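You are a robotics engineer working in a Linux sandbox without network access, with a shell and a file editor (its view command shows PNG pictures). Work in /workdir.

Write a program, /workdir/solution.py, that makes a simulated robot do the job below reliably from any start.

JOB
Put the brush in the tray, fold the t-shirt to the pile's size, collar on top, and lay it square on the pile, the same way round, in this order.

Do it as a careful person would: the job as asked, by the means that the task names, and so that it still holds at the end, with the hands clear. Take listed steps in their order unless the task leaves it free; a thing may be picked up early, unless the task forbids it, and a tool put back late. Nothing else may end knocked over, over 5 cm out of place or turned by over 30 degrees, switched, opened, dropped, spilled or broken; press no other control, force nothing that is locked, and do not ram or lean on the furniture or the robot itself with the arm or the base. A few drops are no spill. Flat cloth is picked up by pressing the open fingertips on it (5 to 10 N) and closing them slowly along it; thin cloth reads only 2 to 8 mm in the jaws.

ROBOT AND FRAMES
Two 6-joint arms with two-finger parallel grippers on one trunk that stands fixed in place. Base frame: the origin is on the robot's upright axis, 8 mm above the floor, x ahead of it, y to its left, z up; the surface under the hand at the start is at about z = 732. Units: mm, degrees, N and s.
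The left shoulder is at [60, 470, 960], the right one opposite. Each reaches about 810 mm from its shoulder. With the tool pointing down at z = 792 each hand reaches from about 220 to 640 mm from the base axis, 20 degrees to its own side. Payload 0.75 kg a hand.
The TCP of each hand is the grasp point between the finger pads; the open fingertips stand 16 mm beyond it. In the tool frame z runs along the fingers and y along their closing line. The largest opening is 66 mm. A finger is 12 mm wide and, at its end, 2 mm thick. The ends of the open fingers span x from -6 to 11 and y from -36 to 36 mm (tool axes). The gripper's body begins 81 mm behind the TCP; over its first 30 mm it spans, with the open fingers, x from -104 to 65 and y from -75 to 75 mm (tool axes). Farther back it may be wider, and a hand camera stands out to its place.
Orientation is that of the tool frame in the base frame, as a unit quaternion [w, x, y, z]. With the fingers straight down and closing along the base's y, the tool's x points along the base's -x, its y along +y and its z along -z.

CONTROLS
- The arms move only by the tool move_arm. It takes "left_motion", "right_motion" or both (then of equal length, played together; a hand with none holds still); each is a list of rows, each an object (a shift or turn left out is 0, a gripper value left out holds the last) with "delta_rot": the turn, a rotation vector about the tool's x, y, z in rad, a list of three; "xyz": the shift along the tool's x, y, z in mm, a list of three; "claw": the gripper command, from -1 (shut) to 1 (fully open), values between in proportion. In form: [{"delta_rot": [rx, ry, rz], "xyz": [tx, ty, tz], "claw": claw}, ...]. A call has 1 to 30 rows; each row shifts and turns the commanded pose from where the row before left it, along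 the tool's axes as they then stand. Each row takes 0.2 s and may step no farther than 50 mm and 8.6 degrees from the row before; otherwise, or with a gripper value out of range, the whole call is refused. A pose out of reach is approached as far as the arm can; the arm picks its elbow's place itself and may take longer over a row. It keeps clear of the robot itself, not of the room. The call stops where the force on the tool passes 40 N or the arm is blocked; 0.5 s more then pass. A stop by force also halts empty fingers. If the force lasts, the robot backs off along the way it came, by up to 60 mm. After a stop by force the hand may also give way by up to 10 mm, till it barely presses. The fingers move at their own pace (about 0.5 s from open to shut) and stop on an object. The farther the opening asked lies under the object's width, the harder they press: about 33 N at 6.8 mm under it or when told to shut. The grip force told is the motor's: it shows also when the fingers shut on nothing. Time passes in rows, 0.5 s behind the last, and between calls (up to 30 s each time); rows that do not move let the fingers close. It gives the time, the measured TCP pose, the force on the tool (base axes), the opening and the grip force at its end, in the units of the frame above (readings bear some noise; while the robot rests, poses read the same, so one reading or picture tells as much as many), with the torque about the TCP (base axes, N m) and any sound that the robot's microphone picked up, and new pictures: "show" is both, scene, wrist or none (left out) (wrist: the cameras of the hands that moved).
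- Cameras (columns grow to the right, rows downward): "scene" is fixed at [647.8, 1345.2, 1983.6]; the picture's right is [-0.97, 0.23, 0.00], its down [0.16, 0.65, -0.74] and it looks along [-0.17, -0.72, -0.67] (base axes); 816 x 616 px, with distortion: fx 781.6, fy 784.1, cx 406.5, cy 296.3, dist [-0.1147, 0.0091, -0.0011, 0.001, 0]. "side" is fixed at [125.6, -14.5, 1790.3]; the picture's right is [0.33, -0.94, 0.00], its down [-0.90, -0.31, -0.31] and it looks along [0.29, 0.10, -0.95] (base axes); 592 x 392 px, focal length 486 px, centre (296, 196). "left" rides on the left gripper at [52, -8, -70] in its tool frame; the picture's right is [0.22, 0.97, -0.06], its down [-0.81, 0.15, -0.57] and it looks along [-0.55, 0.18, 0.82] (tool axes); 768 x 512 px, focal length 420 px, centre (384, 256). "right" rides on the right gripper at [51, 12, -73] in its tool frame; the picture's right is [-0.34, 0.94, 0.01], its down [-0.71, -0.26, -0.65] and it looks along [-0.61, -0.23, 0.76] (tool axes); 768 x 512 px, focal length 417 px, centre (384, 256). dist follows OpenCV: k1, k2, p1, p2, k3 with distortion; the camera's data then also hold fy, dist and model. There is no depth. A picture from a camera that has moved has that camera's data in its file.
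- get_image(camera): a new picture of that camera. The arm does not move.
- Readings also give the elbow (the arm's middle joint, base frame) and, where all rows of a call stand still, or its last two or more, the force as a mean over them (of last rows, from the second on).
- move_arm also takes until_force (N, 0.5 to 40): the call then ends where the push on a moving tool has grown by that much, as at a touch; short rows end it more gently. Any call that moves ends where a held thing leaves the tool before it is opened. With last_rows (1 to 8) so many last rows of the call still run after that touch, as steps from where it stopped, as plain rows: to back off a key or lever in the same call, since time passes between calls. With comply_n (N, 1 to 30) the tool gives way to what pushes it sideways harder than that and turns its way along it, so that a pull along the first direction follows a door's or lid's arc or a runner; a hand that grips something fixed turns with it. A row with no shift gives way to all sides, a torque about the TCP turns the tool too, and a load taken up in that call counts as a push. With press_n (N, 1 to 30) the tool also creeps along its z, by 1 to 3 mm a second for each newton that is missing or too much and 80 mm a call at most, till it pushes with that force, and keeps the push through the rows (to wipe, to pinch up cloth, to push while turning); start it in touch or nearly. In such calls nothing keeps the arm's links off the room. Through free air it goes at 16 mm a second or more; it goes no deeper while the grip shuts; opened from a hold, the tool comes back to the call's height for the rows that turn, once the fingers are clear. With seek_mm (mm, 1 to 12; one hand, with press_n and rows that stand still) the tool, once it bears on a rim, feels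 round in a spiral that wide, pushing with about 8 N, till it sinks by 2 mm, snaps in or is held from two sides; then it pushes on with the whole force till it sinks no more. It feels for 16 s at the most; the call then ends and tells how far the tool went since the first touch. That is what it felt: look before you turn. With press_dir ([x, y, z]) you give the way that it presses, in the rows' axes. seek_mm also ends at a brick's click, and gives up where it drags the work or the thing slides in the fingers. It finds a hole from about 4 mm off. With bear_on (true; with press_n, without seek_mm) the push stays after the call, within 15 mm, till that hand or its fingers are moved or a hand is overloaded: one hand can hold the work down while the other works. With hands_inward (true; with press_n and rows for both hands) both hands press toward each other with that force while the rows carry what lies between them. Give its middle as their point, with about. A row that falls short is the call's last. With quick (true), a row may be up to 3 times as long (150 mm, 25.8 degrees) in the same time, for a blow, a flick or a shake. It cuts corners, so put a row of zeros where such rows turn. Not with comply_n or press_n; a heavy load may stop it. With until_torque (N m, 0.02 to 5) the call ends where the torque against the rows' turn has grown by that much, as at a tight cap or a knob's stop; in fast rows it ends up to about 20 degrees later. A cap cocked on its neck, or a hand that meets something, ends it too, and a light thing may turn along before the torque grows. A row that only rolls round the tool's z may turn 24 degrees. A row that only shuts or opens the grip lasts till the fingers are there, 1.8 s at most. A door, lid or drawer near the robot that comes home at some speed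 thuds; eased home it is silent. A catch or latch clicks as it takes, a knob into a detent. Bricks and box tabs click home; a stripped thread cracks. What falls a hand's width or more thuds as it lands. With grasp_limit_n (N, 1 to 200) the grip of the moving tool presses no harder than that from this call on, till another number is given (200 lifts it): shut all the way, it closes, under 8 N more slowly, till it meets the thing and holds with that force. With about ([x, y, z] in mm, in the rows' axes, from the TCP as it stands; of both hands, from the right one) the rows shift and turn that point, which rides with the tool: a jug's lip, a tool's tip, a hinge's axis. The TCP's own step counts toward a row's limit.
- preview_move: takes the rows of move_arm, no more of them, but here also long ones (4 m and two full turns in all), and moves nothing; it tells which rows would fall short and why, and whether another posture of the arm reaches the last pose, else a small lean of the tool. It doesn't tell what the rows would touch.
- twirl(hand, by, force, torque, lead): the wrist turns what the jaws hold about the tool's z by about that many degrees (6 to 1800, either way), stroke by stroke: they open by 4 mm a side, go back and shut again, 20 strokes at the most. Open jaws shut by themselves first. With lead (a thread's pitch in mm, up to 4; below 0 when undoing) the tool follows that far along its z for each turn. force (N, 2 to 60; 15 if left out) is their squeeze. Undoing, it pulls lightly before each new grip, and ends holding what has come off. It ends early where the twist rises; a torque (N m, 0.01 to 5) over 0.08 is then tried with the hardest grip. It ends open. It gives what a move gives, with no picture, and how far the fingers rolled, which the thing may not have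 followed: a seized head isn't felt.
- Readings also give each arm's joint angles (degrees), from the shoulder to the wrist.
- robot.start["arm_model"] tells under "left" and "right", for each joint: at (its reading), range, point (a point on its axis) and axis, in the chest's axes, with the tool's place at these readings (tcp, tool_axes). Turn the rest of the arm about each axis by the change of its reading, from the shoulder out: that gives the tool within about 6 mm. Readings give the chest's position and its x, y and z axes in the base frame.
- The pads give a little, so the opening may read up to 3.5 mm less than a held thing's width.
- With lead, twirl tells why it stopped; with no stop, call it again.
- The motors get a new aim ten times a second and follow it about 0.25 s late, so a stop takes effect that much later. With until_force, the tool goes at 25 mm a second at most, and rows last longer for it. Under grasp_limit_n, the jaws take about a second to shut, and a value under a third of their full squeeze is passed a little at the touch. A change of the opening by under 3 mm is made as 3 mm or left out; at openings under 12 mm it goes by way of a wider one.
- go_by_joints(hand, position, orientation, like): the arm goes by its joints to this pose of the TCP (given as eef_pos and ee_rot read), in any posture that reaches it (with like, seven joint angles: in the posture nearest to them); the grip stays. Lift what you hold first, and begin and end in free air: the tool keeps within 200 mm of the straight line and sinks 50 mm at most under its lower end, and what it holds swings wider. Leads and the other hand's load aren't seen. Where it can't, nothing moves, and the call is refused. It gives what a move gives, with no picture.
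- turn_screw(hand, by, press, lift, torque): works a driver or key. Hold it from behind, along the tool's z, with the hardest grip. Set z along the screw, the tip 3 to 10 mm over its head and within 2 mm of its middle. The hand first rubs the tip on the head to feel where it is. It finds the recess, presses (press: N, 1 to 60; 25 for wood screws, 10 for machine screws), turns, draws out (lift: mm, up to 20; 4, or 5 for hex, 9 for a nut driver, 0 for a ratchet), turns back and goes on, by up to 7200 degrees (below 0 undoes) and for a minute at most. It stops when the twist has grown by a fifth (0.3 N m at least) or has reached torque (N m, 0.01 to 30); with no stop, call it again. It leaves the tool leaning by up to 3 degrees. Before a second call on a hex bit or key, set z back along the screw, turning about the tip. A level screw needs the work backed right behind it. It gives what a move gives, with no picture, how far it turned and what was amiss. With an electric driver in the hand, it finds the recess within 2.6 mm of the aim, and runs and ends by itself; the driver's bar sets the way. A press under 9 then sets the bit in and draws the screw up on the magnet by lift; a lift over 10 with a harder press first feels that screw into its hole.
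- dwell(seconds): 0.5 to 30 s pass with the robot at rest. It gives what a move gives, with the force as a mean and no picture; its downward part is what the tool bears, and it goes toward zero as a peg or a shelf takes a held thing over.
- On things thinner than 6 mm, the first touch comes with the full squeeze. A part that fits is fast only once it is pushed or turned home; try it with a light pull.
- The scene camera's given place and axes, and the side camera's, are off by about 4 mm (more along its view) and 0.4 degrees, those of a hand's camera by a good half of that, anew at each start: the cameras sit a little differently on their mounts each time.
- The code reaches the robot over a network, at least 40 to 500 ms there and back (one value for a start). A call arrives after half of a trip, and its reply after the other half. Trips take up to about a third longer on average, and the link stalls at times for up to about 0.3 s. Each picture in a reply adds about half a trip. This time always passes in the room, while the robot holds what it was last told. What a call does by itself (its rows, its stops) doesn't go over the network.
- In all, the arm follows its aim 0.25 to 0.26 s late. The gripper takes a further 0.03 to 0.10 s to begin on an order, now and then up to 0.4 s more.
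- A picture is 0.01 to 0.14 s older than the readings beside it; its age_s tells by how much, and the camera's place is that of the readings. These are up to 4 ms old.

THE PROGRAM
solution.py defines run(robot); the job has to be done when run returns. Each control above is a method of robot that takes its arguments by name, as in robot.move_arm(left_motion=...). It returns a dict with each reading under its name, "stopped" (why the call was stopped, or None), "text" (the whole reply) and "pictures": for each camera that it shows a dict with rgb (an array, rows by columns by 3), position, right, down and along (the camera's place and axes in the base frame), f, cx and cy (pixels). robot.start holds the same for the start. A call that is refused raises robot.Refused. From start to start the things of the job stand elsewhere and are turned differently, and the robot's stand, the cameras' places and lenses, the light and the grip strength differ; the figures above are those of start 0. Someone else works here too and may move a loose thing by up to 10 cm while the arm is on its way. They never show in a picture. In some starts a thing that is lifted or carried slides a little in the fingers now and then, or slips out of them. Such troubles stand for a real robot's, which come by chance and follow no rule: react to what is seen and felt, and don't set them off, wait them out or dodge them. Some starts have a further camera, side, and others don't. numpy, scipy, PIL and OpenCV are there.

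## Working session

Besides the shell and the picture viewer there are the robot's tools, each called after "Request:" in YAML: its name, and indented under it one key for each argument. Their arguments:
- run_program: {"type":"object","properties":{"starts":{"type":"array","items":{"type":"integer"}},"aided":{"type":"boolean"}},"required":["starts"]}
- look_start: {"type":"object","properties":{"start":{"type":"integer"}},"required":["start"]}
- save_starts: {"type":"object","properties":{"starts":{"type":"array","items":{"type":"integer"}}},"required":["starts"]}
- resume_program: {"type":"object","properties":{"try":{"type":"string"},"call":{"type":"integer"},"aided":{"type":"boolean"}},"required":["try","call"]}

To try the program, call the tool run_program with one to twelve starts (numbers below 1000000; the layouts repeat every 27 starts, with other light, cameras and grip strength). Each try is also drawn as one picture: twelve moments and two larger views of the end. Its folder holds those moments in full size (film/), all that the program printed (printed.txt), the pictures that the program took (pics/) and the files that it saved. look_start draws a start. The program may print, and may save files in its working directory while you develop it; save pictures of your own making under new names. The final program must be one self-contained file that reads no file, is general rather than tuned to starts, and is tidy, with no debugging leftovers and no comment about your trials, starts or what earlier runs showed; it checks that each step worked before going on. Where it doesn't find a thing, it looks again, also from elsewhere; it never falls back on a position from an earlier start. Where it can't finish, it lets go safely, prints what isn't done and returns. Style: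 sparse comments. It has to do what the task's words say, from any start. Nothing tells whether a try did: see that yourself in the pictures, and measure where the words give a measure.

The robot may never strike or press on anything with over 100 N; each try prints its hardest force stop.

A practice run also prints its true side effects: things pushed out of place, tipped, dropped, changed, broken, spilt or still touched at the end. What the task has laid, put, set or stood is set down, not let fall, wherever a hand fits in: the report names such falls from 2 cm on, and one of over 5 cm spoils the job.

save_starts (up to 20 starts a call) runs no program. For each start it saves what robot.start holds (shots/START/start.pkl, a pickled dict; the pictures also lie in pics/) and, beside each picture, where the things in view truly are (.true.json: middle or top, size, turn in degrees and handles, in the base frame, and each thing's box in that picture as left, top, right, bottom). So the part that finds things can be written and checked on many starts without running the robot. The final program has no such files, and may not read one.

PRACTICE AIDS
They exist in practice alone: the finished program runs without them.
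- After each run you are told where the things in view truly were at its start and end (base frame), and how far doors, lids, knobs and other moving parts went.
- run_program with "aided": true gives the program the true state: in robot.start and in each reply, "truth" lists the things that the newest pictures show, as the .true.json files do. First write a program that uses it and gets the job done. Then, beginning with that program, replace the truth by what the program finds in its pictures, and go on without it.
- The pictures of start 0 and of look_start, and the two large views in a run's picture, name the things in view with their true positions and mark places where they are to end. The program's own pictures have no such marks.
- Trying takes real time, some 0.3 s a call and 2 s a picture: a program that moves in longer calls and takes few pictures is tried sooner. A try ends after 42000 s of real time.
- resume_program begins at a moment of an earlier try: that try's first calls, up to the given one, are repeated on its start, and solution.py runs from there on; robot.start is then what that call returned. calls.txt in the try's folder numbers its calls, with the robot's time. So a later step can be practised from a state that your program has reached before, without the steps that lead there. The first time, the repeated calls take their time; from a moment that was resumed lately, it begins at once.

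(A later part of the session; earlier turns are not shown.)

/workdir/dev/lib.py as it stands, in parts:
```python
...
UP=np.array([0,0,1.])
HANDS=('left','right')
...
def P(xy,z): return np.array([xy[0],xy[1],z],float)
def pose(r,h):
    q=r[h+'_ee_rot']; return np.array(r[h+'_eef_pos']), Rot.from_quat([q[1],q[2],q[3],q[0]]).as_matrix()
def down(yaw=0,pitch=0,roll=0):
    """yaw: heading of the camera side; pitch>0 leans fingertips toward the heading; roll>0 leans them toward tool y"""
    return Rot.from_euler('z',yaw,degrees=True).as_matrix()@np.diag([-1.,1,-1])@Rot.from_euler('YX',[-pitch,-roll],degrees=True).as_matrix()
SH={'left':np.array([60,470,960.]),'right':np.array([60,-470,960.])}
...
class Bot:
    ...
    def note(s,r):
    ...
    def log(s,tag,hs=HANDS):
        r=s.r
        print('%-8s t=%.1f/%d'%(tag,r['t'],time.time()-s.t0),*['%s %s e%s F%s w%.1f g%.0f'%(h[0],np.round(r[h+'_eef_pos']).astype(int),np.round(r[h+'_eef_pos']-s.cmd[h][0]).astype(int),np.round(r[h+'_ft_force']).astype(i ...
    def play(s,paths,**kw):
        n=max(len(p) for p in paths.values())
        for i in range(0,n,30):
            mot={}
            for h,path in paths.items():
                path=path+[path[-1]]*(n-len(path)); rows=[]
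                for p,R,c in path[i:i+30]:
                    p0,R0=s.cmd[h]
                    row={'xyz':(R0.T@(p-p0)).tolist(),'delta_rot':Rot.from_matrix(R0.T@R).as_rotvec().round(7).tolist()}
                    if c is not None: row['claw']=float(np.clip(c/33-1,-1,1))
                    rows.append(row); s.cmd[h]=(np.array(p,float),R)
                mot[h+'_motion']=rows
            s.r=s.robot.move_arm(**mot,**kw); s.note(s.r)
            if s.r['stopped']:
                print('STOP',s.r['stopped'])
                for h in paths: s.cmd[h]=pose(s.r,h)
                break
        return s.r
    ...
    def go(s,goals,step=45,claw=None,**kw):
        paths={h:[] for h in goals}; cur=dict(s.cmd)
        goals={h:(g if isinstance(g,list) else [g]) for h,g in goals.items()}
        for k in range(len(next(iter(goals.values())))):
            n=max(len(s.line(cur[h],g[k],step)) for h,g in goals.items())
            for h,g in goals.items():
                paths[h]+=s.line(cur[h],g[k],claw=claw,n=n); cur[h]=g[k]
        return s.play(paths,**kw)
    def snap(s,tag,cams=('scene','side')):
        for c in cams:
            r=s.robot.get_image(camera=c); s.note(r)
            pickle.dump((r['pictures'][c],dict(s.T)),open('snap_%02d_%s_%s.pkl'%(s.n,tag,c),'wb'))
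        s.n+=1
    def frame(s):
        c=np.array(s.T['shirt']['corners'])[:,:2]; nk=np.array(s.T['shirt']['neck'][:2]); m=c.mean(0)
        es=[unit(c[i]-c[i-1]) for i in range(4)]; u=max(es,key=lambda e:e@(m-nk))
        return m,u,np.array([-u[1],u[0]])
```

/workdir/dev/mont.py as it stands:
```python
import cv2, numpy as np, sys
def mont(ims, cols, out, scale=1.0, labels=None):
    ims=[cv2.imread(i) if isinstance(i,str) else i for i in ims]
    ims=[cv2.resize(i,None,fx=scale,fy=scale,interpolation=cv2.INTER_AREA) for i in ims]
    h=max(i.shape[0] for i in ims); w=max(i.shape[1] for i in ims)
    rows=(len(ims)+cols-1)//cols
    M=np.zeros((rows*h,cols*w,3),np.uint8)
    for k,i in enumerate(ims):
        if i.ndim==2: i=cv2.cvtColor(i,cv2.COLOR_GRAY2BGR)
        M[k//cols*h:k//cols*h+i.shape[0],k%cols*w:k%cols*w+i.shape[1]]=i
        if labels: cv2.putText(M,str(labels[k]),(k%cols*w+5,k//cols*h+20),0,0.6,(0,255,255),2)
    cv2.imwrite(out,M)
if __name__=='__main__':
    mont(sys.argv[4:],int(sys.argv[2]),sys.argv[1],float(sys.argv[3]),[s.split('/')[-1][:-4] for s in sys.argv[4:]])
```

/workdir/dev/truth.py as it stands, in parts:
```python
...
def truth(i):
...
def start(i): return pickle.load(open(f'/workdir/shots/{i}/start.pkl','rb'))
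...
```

View /tmp/a.png

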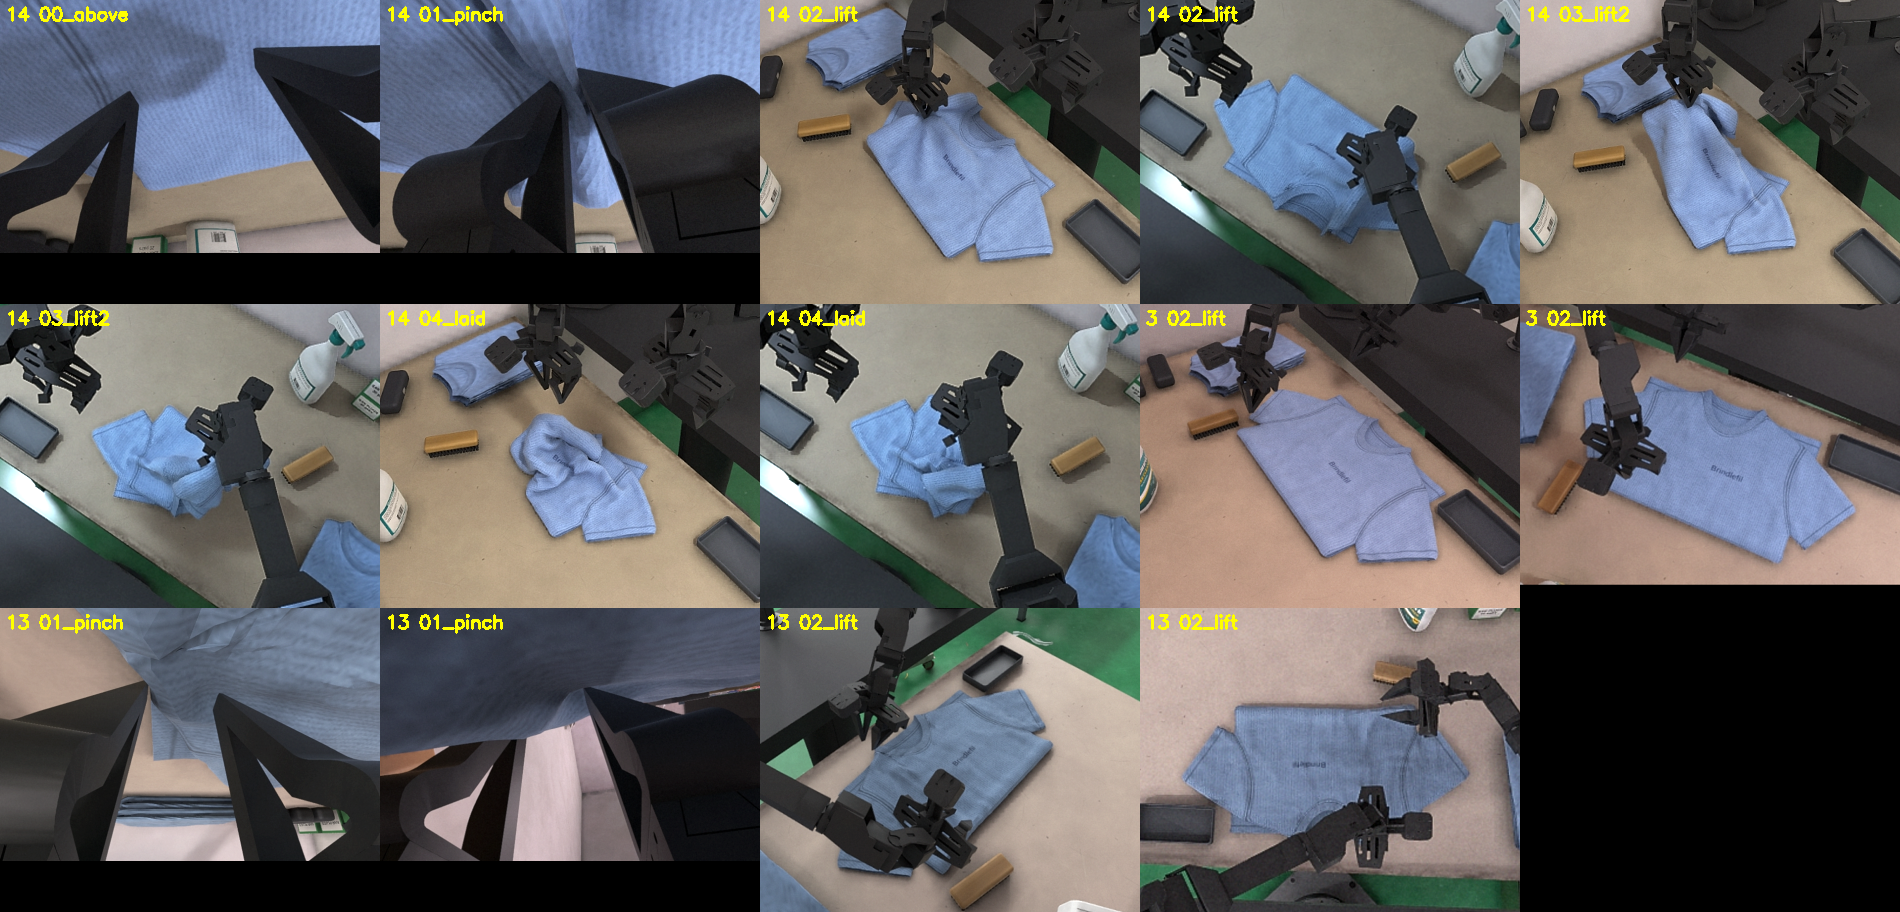

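```bash
cd /workdir; python3 dev/view.py 3 560 330 '004_start14/snap*lift*scene.pkl' '004_start14/snap*laid*scene.pkl'; which gcc cc g++ clang tcc rustc; cat runs/004_start13/calls.txt | tr '\n' ';'
```

```text
1 3.8 s move_arm;2 3.9 s get_image;3 4.0 s get_image;4 5.3 s move_arm;5 9.4 s move_arm;6 9.5 s get_image;7 9.7 s get_image;8 11.1 s move_arm;9 11.2 s get_image;10 11.4 s get_image;11 13.2 s move_arm;12 13.3 s get_image;13 13.5 s get_image;14 15.0 s move_arm;15 16.4 s move_arm;16 16.5 s get_image;17 16.7 s get_image;which: no gcc in (/usr/local/sbin:/usr/local/bin:/usr/sbin:/usr/bin:/sbin:/bin)
which: no cc in (/usr/local/sbin:/usr/local/bin:/usr/sbin:/usr/bin:/sbin:/bin)
which: no g++ in (/usr/local/sbin:/usr/local/bin:/usr/sbin:/usr/bin:/sbin:/bin)
which: no clang in (/usr/local/sbin:/usr/local/bin:/usr/sbin:/usr/bin:/sbin:/bin)
which: no tcc in (/usr/local/sbin:/usr/local/bin:/usr/sbin:/usr/bin:/sbin:/bin)
which: no rustc in (/usr/local/sbin:/usr/local/bin:/usr/sbin:/usr/bin:/sbin:/bin)
```

View /tmp/a.png

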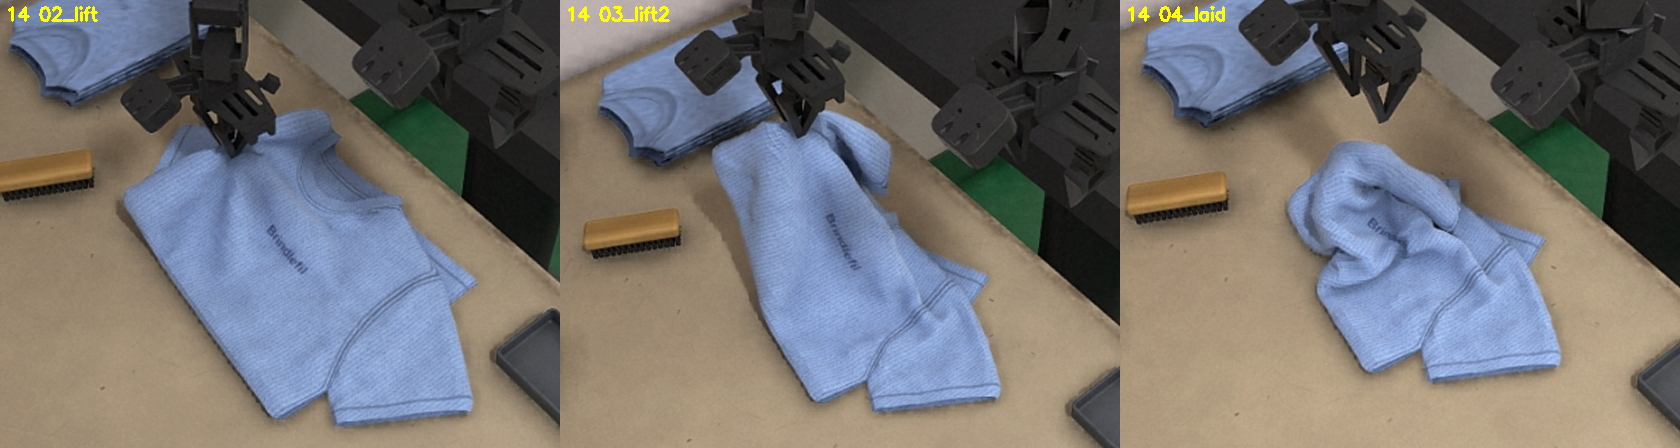

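```bash
cd /workdir; cat > dev/e2.py <<'E'
def run(robot):
    b=Bot(robot)
    b.go({'left':(P((300,600),1000),down()),'right':(P((380,-200),950),down())})
    rng=np.random.default_rng(0); out=[]
    for i in range(500):
        if i<350:
            p=np.array([rng.uniform(200,420) if i<220 else rng.uniform(400,700),rng.uniform(-300,160),rng.uniform(745,760)]); R=down(rng.uniform(-60,100),rng.uniform(-10,45),rng.uniform(-30,30)*(i%2))
        else:
            p=np.array([rng.uniform(230,550),rng.uniform(-300,100),rng.uniform(950,1220)]); R=down(rng.uniform(-90,90),rng.uniform(0,45),rng.uniform(-60,60))
        p0,R0=b.cmd['right']
        try:
            r=robot.preview_move(right_motion=[{'xyz':(R0.T@(p-p0)).tolist(),'delta_rot':Rot.from_matrix(R0.T@R).as_rotvec().tolist()}]); t=r['text']
        except robot.Refused as e: t='REF '+str(e)
        out.append((p,R,t))
    pickle.dump(out,open('prev.pkl','wb'))
    r=b.go({'right':(P((600,150),950),down())}); print(r['text'][-900:],r['stopped'])
    r=robot.move_arm(right_motion=[{'xyz':[0,0,0]}]); print(r['text'][-900:],r['stopped'])
    print(time.time()-b.t0)
E
cat dev/lib.py dev/e2.py > solution.py
```

```text
(no output)
```

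Request:
run_program:
  starts: [3]
  aided: true

```text
start 3: the program ran to its end; ended at 27 s after 503 calls; force stops 0; side effects: none; picture: runs/005_start3/film.png
truly, at the start (base frame, mm): brush middle [577.0, -223.0, 753.0], turned 88.0 degrees; tray top [246.0, 360.0, 741.0], turned -88.0 degrees; blue work t-shirt middle [393.0, 35.0, 741.0], its own corners (two of the hem, then the upper outer ends) [[258.0, -184.0, 738.0], [241.0, 244.0, 739.0], [346.0, 353.0, 739.0], [371.0, -285.0, 739.0]], the middle of its top edge [245.0, 30.0, 745.0], 59% lying open; tray middle [246.0, 360.0, 749.0], turned -88.0 degrees; folded blue work t-shirt middle [410.0, -462.0, 768.0], turned -78.0 degrees
truly, at the end (base frame, mm): brush middle [577.0, -223.0, 753.0], turned 88.0 degrees; tray top [246.0, 360.0, 741.0], turned -88.0 degrees; blue work t-shirt middle [393.0, 35.0, 741.0], its own corners (two of the hem, then the upper outer ends) [[258.0, -184.0, 738.0], [241.0, 244.0, 739.0], [346.0, 353.0, 739.0], [371.0, -285.0, 739.0]], the middle of its top edge [245.0, 30.0, 745.0], 59% lying open; spray bottle middle [778.0, -82.0, 871.0], turned -119.0 degrees; tray middle [246.0, 360.0, 749.0], turned -88.0 degrees; folded blue work t-shirt middle [410.0, -462.0, 768.0], turned -78.0 degrees
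t: 26.4
left_eef_pos: [295.3, 596.3, 998.3]
left_ee_rot: [0.001, 0.0, 1.0, -0.009]
left_ft_force: [-2.9, -3.0, 0.6]
left_moment: [0.0, 0.13, 0.1]
left_width: 66.0
left_finger_force: 0.0
left_joint angles: [-28.9, -15.7, 0.0, 118.6, 0.9, 77.6, -29.2]
left_elbow: [39.1, 459.0, 1265.1]
right_eef_pos: [466.7, -65.2, 950.4]
right_ee_rot: [-0.003, -0.002, 1.0, 0.001]
right_ft_force: [-6.0, -8.3, -0.5]
right_moment: [0.03, 0.01, 0.12]
right_width: 66.0
right_finger_force: 0.1
right_joint angles: [44.8, 57.6, 0.0, 16.9, 0.3, 105.6, 44.6]
right_elbow: [263.1, -269.0, 1070.0]
right hand out of reach, approached as far as the arm can: row 4 (row 4: the arm is stretched; short by 6.0 mm and 0.0 degrees)
right joints allow a turn about the tool's z of: [130.0, -220.0]
chest position: [-0.1, 0.1, 959.9]
chest axes: [[1.0, 0.0, 0.0], [0.0, 1.0, 0.0], [0.0, 0.0, 1.0]] None
t: 27.1
left_eef_pos: [295.3, 596.3, 998.3]
left_ee_rot: [0.001, 0.0, 1.0, -0.009]
left_ft_force: [-2.2, -2.3, 0.5]
left_mean force: [-2.16, -2.5, 0.27]
left_moment: [0.04, 0.06, 0.04]
left_width: 66.0
left_finger_force: 0.1
left_joint angles: [-28.9, -15.7, 0.0, 118.6, 0.9, 77.6, -29.2]
left_elbow: [39.1, 459.0, 1265.1]
right_eef_pos: [466.8, -65.1, 950.7]
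right_ee_rot: [-0.002, -0.002, 1.0, 0.001]
right_ft_force: [-6.2, -5.5, -0.8]
right_mean force: [-5.55, -7.52, -0.34]
right_moment: [0.11, -0.02, 0.13]
right_width: 66.0
right_finger_force: 0.1
right_joint angles: [44.8, 57.8, 0.0, 16.6, 0.3, 105.8, 44.6]
right_elbow: [263.1, -269.0, 1070.0]
right joints allow a turn about the tool's z of: [130.0, -220.0]
chest position: [-0.1, 0.1, 959.9]
chest axes: [[1.0, 0.0, 0.0], [0.0, 1.0, 0.0], [0.0, 0.0, 1.0]] None
50.561410903930664
```

```bash
cd /workdir; python3 - <<'E'
import pickle,numpy as np,re,collections,cv2
o=pickle.load(open('runs/005_start3/prev.pkl','rb'))
C=collections.Counter(re.sub(r'[-\d.]{3,}','#',t) for p,R,t in o)
for k,v in C.most_common(): print(v,k[:230])
sh=np.array([60,-470,960.]);L1,L2=305.9,300.06
def marg(w):
    d=w-sh; r=np.hypot(d[0],d[1]); z=d[2]; e=np.radians(8.8)
    if np.arctan2(z,r)>e: return L1+L2-np.hypot(r,z)
    return L2-np.hypot(r-L1*np.cos(e),z-L1*np.sin(e))
ok=[marg(p-200*R[:,2]) for p,R,t in o if 'short' not in t]; print(np.sort(ok)[:10].round())
bad=[marg(p-200*R[:,2]) for p,R,t in o if 'stretched' in t or 'joint 2' in t]; print(np.sort(bad)[-10:].round())
for p,R,t in o:
    w=p-200*R[:,2]
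    if marg(w)>10 and ((w[0]<215 and p[2]<800) or 'short' in t): print(p.round(),w.round(),R[:,0].round(1),re.findall(r'row 1: (.*?);',t))
E
```

```text
287 every row is in reach
49 right hand would fall short: row 1 (row 1: joint 2 at its end (1 is at the shoulder); short by # mm and # degrees; no clear posture reaches the last pose from here)
41 right hand would fall short: row 1 (row 1: joint 2 at its end (1 is at the shoulder); short by # mm and # degrees; no clear posture reaches the last pose from here; it does with the tool turned by [#, #, #] degrees about the base 
25 right hand would fall short: row 1 (row 1: the arm is stretched; short by # mm and # degrees; no clear posture reaches the last pose from here)
24 right hand would fall short: row 1 (row 1: the arm would meet the robot's body; short by # mm and # degrees; no clear posture reaches the last pose from here; it does with the tool turned by [#, #, #] degrees about the base axes)
24 right hand would fall short: row 1 (row 1: joint 5 at its end (1 is at the shoulder); short by # mm and # degrees; no clear posture reaches the last pose from here)
18 right hand would fall short: row 1 (row 1: the arm would meet the robot's body; short by # mm and # degrees; no clear posture reaches the last pose from here)
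13 right hand would fall short: row 1 (row 1: the arm is stretched; short by # mm and # degrees; no clear posture reaches the last pose from here; it does with the tool turned by [#, #, #] degrees about the base axes)
7 right hand would fall short: row 1 (row 1: joint 5 at its end (1 is at the shoulder); short by # mm and # degrees; no clear posture reaches the last pose from here; it does with the tool turned by [#, #, #] degrees about the base 
4 right hand would fall short: row 1 (row 1: the arm can't take that pose from this posture; short by # mm and # degrees; another posture of the arm reaches the last pose)
3 right hand would fall short: row 1 (row 1: the arm can't take that pose from this posture; short by # mm and # degrees; no clear posture reaches the last pose from here; it does with the tool turned by [#, #, #] degrees about the 
2 right hand would fall short: row 1 (row 1: the arm would meet the robot's body; short by # mm and # degrees; another posture of the arm reaches the last pose)
1 right hand would fall short: row 1 (row 1: joint 6 at its end (1 is at the shoulder); short by # mm and # degrees; another posture of the arm reaches the last pose)
1 right hand would fall short: row 1 (row 1: the arm can't take that pose from this posture; short by # mm and # degrees; no clear posture reaches the last pose from here)
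1 right hand would fall short: row 1 (row 1: joint 3 at its end (1 is at the shoulder); short by # mm and # degrees; no clear posture reaches the last pose from here; it does with the tool turned by [#, #, #] degrees about the base 
[2. 3. 3. 4. 4. 4. 4. 5. 5. 5.]
[-13. -12. -12. -11.  -8.  -8.  -7.  -6.  -5.  -3.]
[ 266. -106.  745.] [178. -71. 922.] [-0.7  0.6 -0.5] ["the arm would meet the robot's body"]
[ 274. -231.  752.] [ 187. -204.  930.] [-0.4 -0.9 -0. ] ["the arm would meet the robot's body"]
[233. 147. 758.] [215.  94. 950.] [-0.3 -0.9 -0.3] ["the arm would meet the robot's body"]
[ 202. -132.  746.] [ 219. -174.  941.] [-0.7 -0.7 -0.1] ["the arm would meet the robot's body"]
[ 389. -186.  747.] [ 323. -258.  922.] [-0.6 -0.6 -0.5] ["the arm can't take that pose from this posture"]
[ 239. -121.  746.] [231. -94. 944.] [-0.6 -0.8  0.1] ["the arm would meet the robot's body"]
[ 216. -268.  758.] [ 129. -253.  937.] [-0.7 -0.6 -0.3] ["the arm would meet the robot's body"]
[ 230. -156.  756.] [ 173. -180.  946.] [-0.1 -1.  -0.2] ["the arm would meet the robot's body"]
[238. -30. 759.] [ 158. -143.  903.] [-0.4 -0.6 -0.7] ["the arm would meet the robot's body"]
[250.  20. 755.] [115.  54. 898.] [-0.6  0.3 -0.7] ["the arm would meet the robot's body"]
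[244.  -7. 757.] [195.  54. 941.] [-0.8 -0.6 -0. ] ["the arm would meet the robot's body"]
[215.  56. 757.] [191. 100. 951.] [-1.  -0.1 -0.1] ["the arm would meet the robot's body"]
[279. -35. 753.] [195. -30. 934.] [-0.9  0.  -0.4] []
[203. -78. 748.] [ 215. -204.  902.] [ 0.1 -0.8 -0.6] ["the arm would meet the robot's body"]
[ 231. -294.  752.] [ 162. -346.  931.] [-0.4 -0.8 -0.4] ["the arm can't take that pose from this posture"]
[ 267. -194.  755.] [ 152. -157.  914.] [-0.8  0.2 -0.6] ["the arm would meet the robot's body"]
[ 227. -265.  753.] [ 133. -203.  918.] [-0.7  0.5 -0.6] ["the arm would meet the robot's body"]
[219. -32. 756.] [122. -68. 927.] [-0.4 -0.9 -0.4] ["the arm would meet the robot's body"]
[ 218. -151.  759.] [  97. -185.  914.] [-0.7 -0.2 -0.6] ["the arm would meet the robot's body"]
[201.  32. 755.] [136. -34. 932.] [-0.6 -0.6 -0.5] ["the arm would meet the robot's body"]
[225.   8. 745.] [200.  53. 938.] [-0.8  0.5 -0.2] ["the arm would meet the robot's body"]
[ 226. -104.  754.] [ 129. -104.  929.] [-0.9 -0.  -0.5] ["the arm would meet the robot's body"]
[ 270. -127.  752.] [ 158. -158.  916.] [-0.8 -0.2 -0.6] ["the arm would meet the robot's body"]
[ 284. -188.  749.] [ 148. -196.  896.] [-0.7 -0.1 -0.7] ["the arm would meet the robot's body"]
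[ 233. -260.  756.] [ 206. -383.  912.] [-0.2 -0.8 -0.6] ["the arm would meet the robot's body"]
[ 234. -196.  752.] [ 168. -267.  927.] [-0.2 -0.9 -0.4] ["the arm would meet the robot's body"]
[324. -25. 758.] [211. -55. 920.] [-0.8 -0.2 -0.6] []
[227. -17. 749.] [229. -16. 949.] [-1. -0.  0.] ["the arm would meet the robot's body"]
[240.  60. 749.] [138.  71. 921.] [-0.8 -0.5 -0.4] ["the arm would meet the robot's body"]
[218.   3. 756.] [213.   3. 956.] [-1.  0. -0.] ["the arm would meet the robot's body"]
[ 321. -220.  751.] [ 183. -218.  895.] [-0.7  0.2 -0.7] []
[ 220. -189.  757.] [ 210. -226.  953.] [-0.3 -0.9 -0.2] ["the arm would meet the robot's body"]
[ 236. -165.  755.] [ 180. -238.  933.] [-0.5 -0.7 -0.5] ["the arm can't take that pose from this posture"]
[ 218. -251.  758.] [ 145. -248.  944.] [-0.9  0.  -0.4] ["the arm would meet the robot's body"]
[238.  79. 755.] [182.  -1. 930.] [ 0.  -0.9 -0.4] ["the arm would meet the robot's body"]
[ 217. -124.  747.] [ 249. -123.  945.] [-1.  -0.   0.2] ["the arm would meet the robot's body"]
[ 211. -177.  746.] [ 169. -122.  933.] [-0.6  0.8 -0.3] ["the arm would meet the robot's body"]
[ 230. -248.  753.] [ 188. -301.  941.] [-0.8 -0.5 -0.3] ["the arm would meet the robot's body"]
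[238. -72. 750.] [ 222. -125.  943.] [-0.3 -0.9 -0.3] ["the arm would meet the robot's body"]
[285.  47. 755.] [200. -20. 923.] [-0.5 -0.6 -0.5] []
[226.  76. 750.] [138. -32. 893.] [-0.5 -0.6 -0.7] ["the arm would meet the robot's body"]
[ 399. -294.  754.] [ 257. -284.  894.] [-0.6  0.6 -0.6] ['joint 6 at its end (1 is at the shoulder)']
[ 208. -239.  757.] [ 118. -345.  901.] [-0.5 -0.6 -0.7] ["the arm can't take that pose from this posture"]
[ 401. -229.  749.] [ 326. -301.  920.] [-0.6 -0.6 -0.5] ["the arm can't take that pose from this posture"]
[ 259. -130.  758.] [226.  -6. 911.] [-0.4  0.7 -0.6] ["the arm would meet the robot's body"]
[ 268. -128.  755.] [ 203. -117.  944.] [-0.9  0.2 -0.3] []
[ 319. -267.  750.] [ 234. -384.  889.] [-0.6 -0.4 -0.7] ["the arm can't take that pose from this posture"]
[ 217. -288.  748.] [ 129. -220.  915.] [-0.7  0.5 -0.6] ["the arm would meet the robot's body"]
[ 275. -294.  759.] [ 157. -370.  902.] [-0.8  0.1 -0.6] ["the arm can't take that pose from this posture"]
[201. -62. 751.] [196. -91. 948.] [-0.1 -1.  -0.1] ["the arm would meet the robot's body"]
[ 548. -286.  751.] [ 433. -325.  911.] [-0.8 -0.3 -0.6] ["the arm can't take that pose from this posture"]
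[ 358. -242. 1115.] [ 509. -301. 1232.] [-0.2 -1.  -0.2] ['joint 5 at its end (1 is at the shoulder)']
```

```bash
cd /workdir; cat > dev/kin.py <<'E'
L1,L2,WRIST=305.9,300.06,200.0
def joints(h,p,R):
    """reach margin (mm) and the wrist's three angles (deg), elbow up, wrist bent down"""
    d=p-WRIST*R[:,2]-SH[h]; r=np.hypot(d[0],d[1]); z=d[2]; D=np.hypot(r,z); low=np.radians(8.8)
    slack=L1+L2-D if np.arctan2(z,r)>low else L2-np.hypot(r-L1*np.cos(low),z-L1*np.sin(low))
    D=min(D,L1+L2-.01)
    e=np.arctan2(z,r)-np.arccos(np.clip((D*D+L2*L2-L1*L1)/(2*D*L2),-1,1))
    out=np.array([d[0]/r,d[1]/r,0]); f=np.cos(e)*out+np.sin(e)*UP; s=np.array([-out[1],out[0],0]); n=np.sin(e)*out-np.cos(e)*UP
    t=R[:,2]; bend=np.arccos(np.clip(t@f,-1,1)); roll=np.arctan2(t@s,t@n)
    ax=np.cos(roll)*s-np.sin(roll)*n
    twist=np.arctan2(ax@R[:,0],ax@R[:,1])
    return slack,np.degrees(roll),np.degrees(bend),np.degrees(twist)
E
python3 - <<'E'
exec(open('/workdir/dev/lib.py').read()); exec(open('/workdir/dev/kin.py').read())
sys.path.insert(0,'/workdir/dev'); from truth import *
import re
s=start(0)
for h in HANDS: print(np.round(joints(h,*pose(s,h)),1),s[h+'_joint angles'])
o=pickle.load(open('runs/005_start3/prev.pkl','rb'))
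J=np.array([joints('right',p,R) for p,R,t in o if 'short' not in t]); print(J.min(0).round(),J.max(0).round())
print('j5',sorted(round(joints('right',p,R)[2]) for p,R,t in o if 'joint 5' in t and joints('right',p,R)[0]>0))
print('cant',[np.round(joints('right',p,R)).tolist() for p,R,t in o if "can't" in t or 'joint 6' in t])
D=[(p,R,'body' in t) for p,R,t in o if p[2]<800 and joints('right',p,R)[0]>3 and ('body' in t or 'short' not in t)]
for name,B in {'box':[[x,y,z] for x in(-104,65) for y in(-75,75) for z in(-81,-111)],'cross':[[65,0,-70],[-104,0,-90],[-130,0,-140],[0,75,-90],[0,-75,-90],[0,36,16],[0,-36,16]]}.items():
  B=np.array(B); res=[]
  for x0 in range(140,230,5):
    for z0 in range(800,900,10):
        pr=np.array([(((Q:=p+B@R.T)[:,0]<x0)&(Q[:,2]<z0)).any() for p,R,c in D]); c=np.array([d[2] for d in D])
        res.append((int((pr!=c).sum()),int((c&~pr).sum()),x0,z0))
  print(name,sorted(res)[:6])
E
python3 -c "
import sys; sys.path.insert(0,'dev')
from mont import *
a=cv2.imread('shots/8/pics/000_scene.png')[0:300,220:520]
b=cv2.imread('shots/5/pics/000_scene.png')[60:360,150:450]
c=cv2.imread('shots/13/pics/000_side.png')[70:370,60:360]
mont([(255*(i/255.)**.5).astype(np.uint8) for i in (a,b,c)],3,'/tmp/a.png',1.7)
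"
```

```text
[ 1.675e+02 -1.000e-01  7.680e+01 -3.340e+01] [33.6, 5.8, 0.0, 98.5, 0.1, 76.9, 33.4]
[92.9  0.  89.2 51.7] [52.0, 16.8, 0.0, 75.6, 0.1, 89.1, 51.7]
[   2. -148.    5. -136.] [321. 122. 124. 169.]
j5 [131]
cant [[208.0, 119.0, 5.0, -126.0], [139.0, -165.0, 23.0, 155.0], [215.0, -153.0, 10.0, 162.0], [183.0, -121.0, 38.0, -164.0], [105.0, -167.0, 55.0, -177.0], [212.0, 142.0, 9.0, -152.0], [140.0, 153.0, 48.0, -164.0], [106.0, -169.0, 55.0, -145.0], [162.0, -152.0, 3.0, 154.0]]
box [(5, 2, 155, 840), (5, 5, 140, 840), (5, 5, 140, 850), (5, 5, 140, 860), (5, 5, 140, 870), (5, 5, 140, 880)]
cross [(4, 2, 180, 850), (4, 2, 180, 860), (4, 2, 180, 870), (4, 2, 180, 880), (4, 2, 180, 890), (6, 0, 190, 850)]
```

View /tmp/a.png

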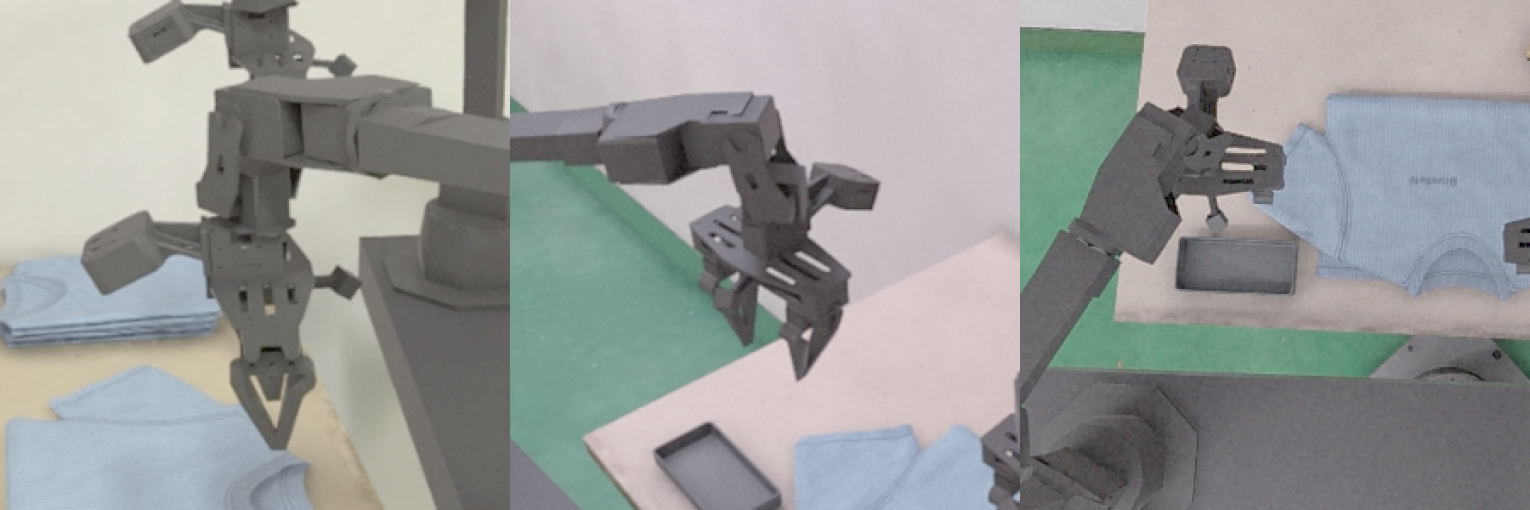

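```bash
cd /workdir; python3 - <<'E'
s=open('dev/lib.py').read()
s=s.replace("r['text'].split('chest axes')[1].split('\\n',1)[1:] or ''","[l for l in r['text'].split('\\n') if not l.startswith(('left_','right_','t:','chest')) and 'allow a turn' not in l] or ''")
s=s.replace("if s.r['stopped']:\n","if s.r['stopped'] or 'out of reach' in s.r['text']:\n")
s=s.replace("s.r=s.robot.move_arm(**mot,**kw); s.note(s.r)","s.r=s.robot.move_arm(**mot,**kw); s.note(s.r); pickle.dump((dict(s.cmd),{k:v for k,v in s.r.items() if k!='pictures'}),open('log.pkl','ab'))")
open('dev/lib.py','w').write(s)
E
cat >> dev/kin.py <<'E'
BODY=np.array([[65,0,-70],[-104,0,-90],[-130,0,-140],[0,75,-90],[0,-75,-90],[0,36,16],[0,-36,16]])
def margin(h,p,R):
    s,a,b,c=joints(h,p,R); Q=p+BODY@R.T
    return min(s,(140-abs(a))*2,(122-b)*3,(b-10)*3,(168-abs(c))*2,np.maximum(Q[:,0]-180,Q[:,2]-850).min())
def Rz(a): return Rot.from_euler('z',a,degrees=True).as_matrix()
def tip(p,R): return (p-16*R[:,2],R)
def best_pinch(h,pts,yaw,zt):
    o=[]
    for c0,xy in pts:
        for d in range(-40,41,5):
            for a in range(-20,41,5):
                R=down(yaw+d,a)
                if min(margin(h,*tip(P(xy,zt+z),R)) for z in (-18,40))>8: o.append((c0+(d/12)**2+(a/22)**2,d,a,xy))
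    return min(o,key=lambda t:t[0]) if o else (99,0,0,None)
def plan_pinch(m,u,v,zt,half=117):
    yaw=np.degrees(np.arctan2(u[1],u[0])); o=[]
    for sg in (-1,1):
        near,far=HANDS[::-sg]
        a=best_pinch(near,[(((k+110)/25)**2,m+k*u+sg*half*v) for k in (-115,-105,-95,-85)],yaw,zt)
        b=best_pinch(far,[(((k-110)/25)**2,m+k*u+sg*half*v) for k in (115,100,85,70)],yaw,zt)
        o.append((a[0]+b[0],sg,{near:a,far:b}))
    return min(o,key=lambda t:t[0])
LAY=[(150,415,35),(30,365,35),(-102,233,35),(-85,178,35),(0,130,35),(60,75,35),(92,28,38)]
def ridge(G,m,u,v,sg,zt,O,th,s,hh,roll,relax=0,half=117):
    T=Rz(th); U=T@P(u,0); S=sg*T@P(v,0); yaw=np.degrees(np.arctan2(u[1],u[0]))
    Q=Rot.from_rotvec(np.cross(UP,S)*np.radians(roll)).as_matrix()
    return {h:tip(P(O,zt+hh)+s*S+((xy-m)@u)*U,Q@T@down(yaw+d*(1-relax),a*(1-relax))) for h,(c,d,a,xy) in G.items()}
def plan_lay(G,m,u,v,sg,zt):
    o=[]
    for th in (45,60,75,90):
        for x in range(400,521,30):
            for y in range(-90,61,30):
                mg=min(margin(h,*q) for w in LAY for h,q in ridge(G,m,u,v,sg,zt,(x,y),sg*th,*w).items())
                o.append((-min(mg,25)+abs(y+30)*.02+abs(th-75)*.03+abs(x-m[0])*.02,round(mg),sg*th,(x,y)))
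    return min(o)
E
python3 - <<'E'
exec(open('/workdir/dev/lib.py').read()); exec(open('/workdir/dev/kin.py').read())
sys.path.insert(0,'/workdir/dev'); from truth import *
for i in range(27):
    b=Bot.__new__(Bot); b.T=truth(i); m,u,v=b.frame(); zt=b.T['brush']['foot_top_z'][0]
    c,sg,G=plan_pinch(m,u,v,zt)
    print(i,m.round(),round(c,1),sg,{h:(g[1],g[2],g[3] is not None and round((g[3]-m)@u)) for h,g in G.items()},c<90 and plan_lay(G,m,u,v,sg,zt)[1:])
E
```

```text
0 [428.  58.] 1.2 -1 {'left': (0, 10, -115), 'right': (0, 20, 100)} (-7, -75, (490, -60))
1 [380.  57.] 0.3 -1 {'left': (0, 0, -115), 'right': (0, 5, 100)} (-3, -75, (460, 0))
2 [463.  73.] 2.4 -1 {'left': (0, 10, -115), 'right': (5, 30, 100)} (-11, -75, (460, -60))
3 [390.  35.] 0.5 -1 {'left': (-5, 10, -115), 'right': (0, 5, 115)} (6, -75, (490, -30))
4 [374.  22.] 1.0 -1 {'left': (-10, 10, -105), 'right': (0, 0, 115)} (13, -75, (490, -30))
5 [434. -40.] 2.8 1 {'right': (10, 25, -115), 'left': (-5, 15, 100)} (2, 75, (490, 60))
6 [409.  50.] 1.0 -1 {'left': (-5, 10, -115), 'right': (0, 15, 100)} (-4, -75, (460, 0))
7 [ 435. -107.] 3.4 1 {'right': (0, 0, -115), 'left': (-10, 35, 100)} (-11, 75, (460, 30))
8 [ 433. -137.] 4.3 1 {'right': (0, 0, -115), 'left': (-15, 35, 100)} (-13, 75, (400, 0))
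9 [ 408. -166.] 7.5 1 {'right': (0, 0, -115), 'left': (-15, 40, 70)} (-14, 75, (430, 30))
10 [390.  45.] 0.3 -1 {'left': (0, 0, -115), 'right': (0, 5, 100)} (-3, -75, (460, 0))
11 [479.  56.] 2.9 -1 {'left': (-5, 15, -115), 'right': (5, 30, 100)} (-10, -75, (460, -30))
12 [442.   4.] 4.4 -1 {'left': (-15, 35, -115), 'right': (0, 10, 115)} (18, -60, (460, -30))
13 [458.  24.] 2.7 -1 {'left': (-10, 25, -115), 'right': (0, 15, 100)} (4, -60, (460, -30))
14 [456.  39.] 2.0 -1 {'left': (-5, 20, -115), 'right': (0, 20, 100)} (1, -60, (460, -30))
15 [463.  34.] 2.0 -1 {'left': (-5, 20, -115), 'right': (0, 20, 100)} (-2, -60, (460, -30))
16 [380.  36.] 0.3 -1 {'left': (0, 10, -115), 'right': (0, 5, 115)} (6, -75, (490, -30))
17 [448.  69.] 1.7 -1 {'left': (0, 5, -115), 'right': (5, 25, 100)} (-8, -75, (460, -30))
18 [432. -12.] 4.2 -1 {'left': (-15, 35, -115), 'right': (0, 5, 115)} (20, -60, (460, -30))
19 [395. -37.] 1.3 1 {'right': (5, 20, -115), 'left': (0, 5, 100)} (10, 75, (490, 30))
20 [446.  32.] 1.0 -1 {'left': (-5, 15, -115), 'right': (0, 10, 100)} (-1, -75, (520, -60))
21 [417.  36.] 1.4 -1 {'left': (-5, 20, -115), 'right': (0, 10, 100)} (2, -75, (490, -60))
22 [466. -24.] 5.0 -1 {'left': (-15, 40, -115), 'right': (0, 5, 115)} (13, -60, (490, -90))
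23 [382. -35.] 0.1 1 {'right': (0, 0, -115), 'left': (0, 0, 115)} (6, 75, (520, 30))
24 [ 498. -128.] 12.2 1 {'right': (0, 0, -115), 'left': (-30, 40, 70)} (-8, 90, (460, 30))
25 [448.  60.] 1.9 -1 {'left': (-5, 10, -115), 'right': (0, 25, 100)} (-7, -75, (460, -30))
26 [410.  28.] 1.7 -1 {'left': (-5, 25, -115), 'right': (0, 5, 100)} (15, -75, (520, -90))
```

```bash
cd /workdir; cat > dev/e3.py <<'E'
def run(robot):
    b=Bot(robot); m,u,v=b.frame(); zt=b.T['brush']['foot_top_z'][0]
    c,sg,G=plan_pinch(m,u,v,zt); _,mg,th,O=plan_lay(G,m,u,v,sg,zt); O=np.array(O,float)
    print(sg,G,mg,th,O)
    at=lambda z:ridge(G,m,u,v,sg,zt,m,0,117,z,0)
    b.go({h:[at(110)[h],at(25)[h]] for h in G}); b.log('above')
    b.snap('above',list(G))
    b.go(at(-16),step=12); b.log('press')
    b.play({h:[at(-16+.2*(k%2==0))[h]+(w,) for k,w in enumerate([54,42,30,18,6,0,0])] for h in G}); b.log('pinch')
    b.snap('pinch',list(G))
    W=[at(60)]+[ridge(G,m,u,v,sg,zt,m+(O-m)*k,th*k,117+(LAY[0][0]-117)*k,60+(LAY[0][1]-60)*k**1.5,LAY[0][2]*min(1,2*k)) for k in (.25,.5,.75,1)]
    print([[round(margin(h,*w[h])) for h in G] for w in W])
    b.go({h:[w[h] for w in W[:3]] for h in G},step=35); b.log('lift'); b.snap('lift')
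    b.go({h:[w[h] for w in W[3:]] for h in G},step=35); b.log('A'); b.snap('A')
    W=[ridge(G,m,u,v,sg,zt,O,th,*w) for w in LAY]
    b.go({h:[w[h] for w in W[1:3]] for h in G},step=35); b.log('C'); b.snap('C')
    b.go({h:[w[h] for w in W[3:]] for h in G},step=30); b.log('G'); b.snap('G')
    b.play({h:[W[-1][h]+(30,)] for h in G}); 
    X=[ridge(G,m,u,v,sg,zt,O,th,*w) for w in [(135,50,38),(150,150,20)]]
    b.go({h:[w[h] for w in X] for h in G}); b.log('out')
    b.go({'left':(P((300,450),1000),down()),'right':(P((300,-450),1000),down())},claw=66); b.snap('done')
    print(b.T['shirt'])
E
cat dev/lib.py dev/kin.py dev/e3.py > solution.py
```

```text
(no output)
```

Request:
run_program:
  starts: [4]
  aided: true

```text
start 4: the program ran to its end; ended at 30 s after 24 calls; force stops 0; side effects: none; picture: runs/006_start4/film.png
truly, at the start (base frame, mm): brush middle [686.0, -326.0, 764.0], turned -107.0 degrees; tray top [243.0, 352.0, 751.0], turned -90.0 degrees; blue work t-shirt middle [377.0, 22.0, 752.0], its own corners (two of the hem, then the upper outer ends) [[233.0, -192.0, 749.0], [233.0, 237.0, 750.0], [343.0, 342.0, 750.0], [343.0, -297.0, 750.0]], the middle of its top edge [229.0, 22.0, 756.0], 59% lying open; tray middle [243.0, 352.0, 759.0], turned -90.0 degrees
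truly, at the end (base frame, mm): brush middle [686.0, -326.0, 764.0], turned -107.0 degrees; tray top [243.0, 352.0, 751.0], turned -90.0 degrees; blue work t-shirt middle [495.0, -45.0, 759.0], its own corners (two of the hem, then the upper outer ends) [[402.0, 91.0, 749.0], [467.0, 53.0, 749.0], [463.0, -48.0, 748.0], [526.0, 20.0, 756.0]], the middle of its top edge [458.0, 101.0, 755.0], 30% lying open; folded blue work t-shirt middle [379.0, -457.0, 779.0], turned -96.0 degrees; folded blue work t-shirt middle [390.0, -474.0, 758.0], turned -99.0 degrees; tray middle [243.0, 352.0, 759.0], turned -90.0 degrees; glasses case middle [592.0, -563.0, 766.0], turned -104.0 degrees; glasses case middle [678.0, -558.0, 817.0], turned 177.0 degrees
-1 {'left': (0.9410560146923784, -10, 10, array([268.91703235, -94.87292225])), 'right': (0.04000000000000001, 0, 0, array([488.91563927, -94.09000906]))} 13 -75 [490. -30.]
above    t=2.9/2 l [269 -96 792] e[ 3 -2  4] F[ 1 -3  2] w66.0 g0 r [491 -92 793] e[2 2 5] F[1 0 2] w66.0 g0 
press    t=4.6/26 l [ 272 -101  769] e[ 5 -6 22] F[-1  4 17] w66.0 g0 r [494 -90 768] e[ 5  4 21] F[-10  -8  17] w66.0 g0 
pinch    t=12.7/288 l [ 277 -102  768] e[11 -7 22] F[-2 10 14] w7.4 g16 r [496 -87 768] e[ 7  7 20] F[-1 -2 15] w7.7 g14 
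[[18, 32], [-9, 122], [-9, 63], [22, 107], [14, 81]]
STOP None
lift     t=14.8/367 l [265 -83 848] e[0 0 0] F[-1  4  1] w7.2 g15 r [ 473 -133  846] e[0 0 0] F[10  7 -4] w7.2 g13 ['left hand out of reach, approached as far as the arm can: row 6 (row 6: joint 2 at its end (1 is at the shoulder); short by 6.0 mm and 3.0 degrees)']
A        t=17.9/463 l [ 304   27 1165] e[ -4  -5 -10] F[-1  0 -6] w7.0 g14 r [ 360 -189 1181] e[-6 -6  5] F[-3 -6 -5] w7.2 g12 
C        t=20.8/547 l [547  96 995] e[-5 -2  1] F[-8  6 -2] w7.0 g14 r [ 604 -121 1001] e[-5 -5  8] F[-13  -8  -4] w7.2 g12 
STOP None
G        t=23.7/641 l [380  48 818] e[0 0 0] F[ 2 -1  4] w7.0 g14 r [ 446 -164  830] e[0 0 0] F[2 2 1] w7.0 g12 ['right hand out of reach, approached as far as the arm can: row 10 (row 10: joint 6 at its end (1 is at the shoulder); short by 7.0 mm and 1.0 degrees)']
STOP None
STOP None
out      t=26.1/712 l [343  44 786] e[0 0 0] F[ 4 -9 -5] w30.0 g0 r [ 440 -165  825] e[0 0 0] F[5 3 0] w30.0 g0 ['right hand out of reach, approached as far as the arm can: row 1 (row 1: joint 6 at its end (1 is at the shoulder); short by 30.0 mm and 1.0 degrees)']
{'name': 'blue work t-shirt', 'centre': [495.0, -45.0, 759.0], 'corners': [[585.0, 113.0, 759.0], [341.0, 67.0, 760.0], [423.0, -188.0, 782.0], [653.0, -153.0, 779.0]], 'top_z': 802.0, 'own_corners': [[402.0, 91.0, 749.0], [467.0, 53.0, 749.0], [463.0, -48.0, 748.0], [526.0, 20.0, 756.0]], 'lies_open': 0.3, 'neck': [458.0, 101.0, 755.0]}
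```

```bash
cd /workdir; python3 dev/view.py 5 380 400 '006_start4/snap*.pkl'
```

```text
(no output)
```

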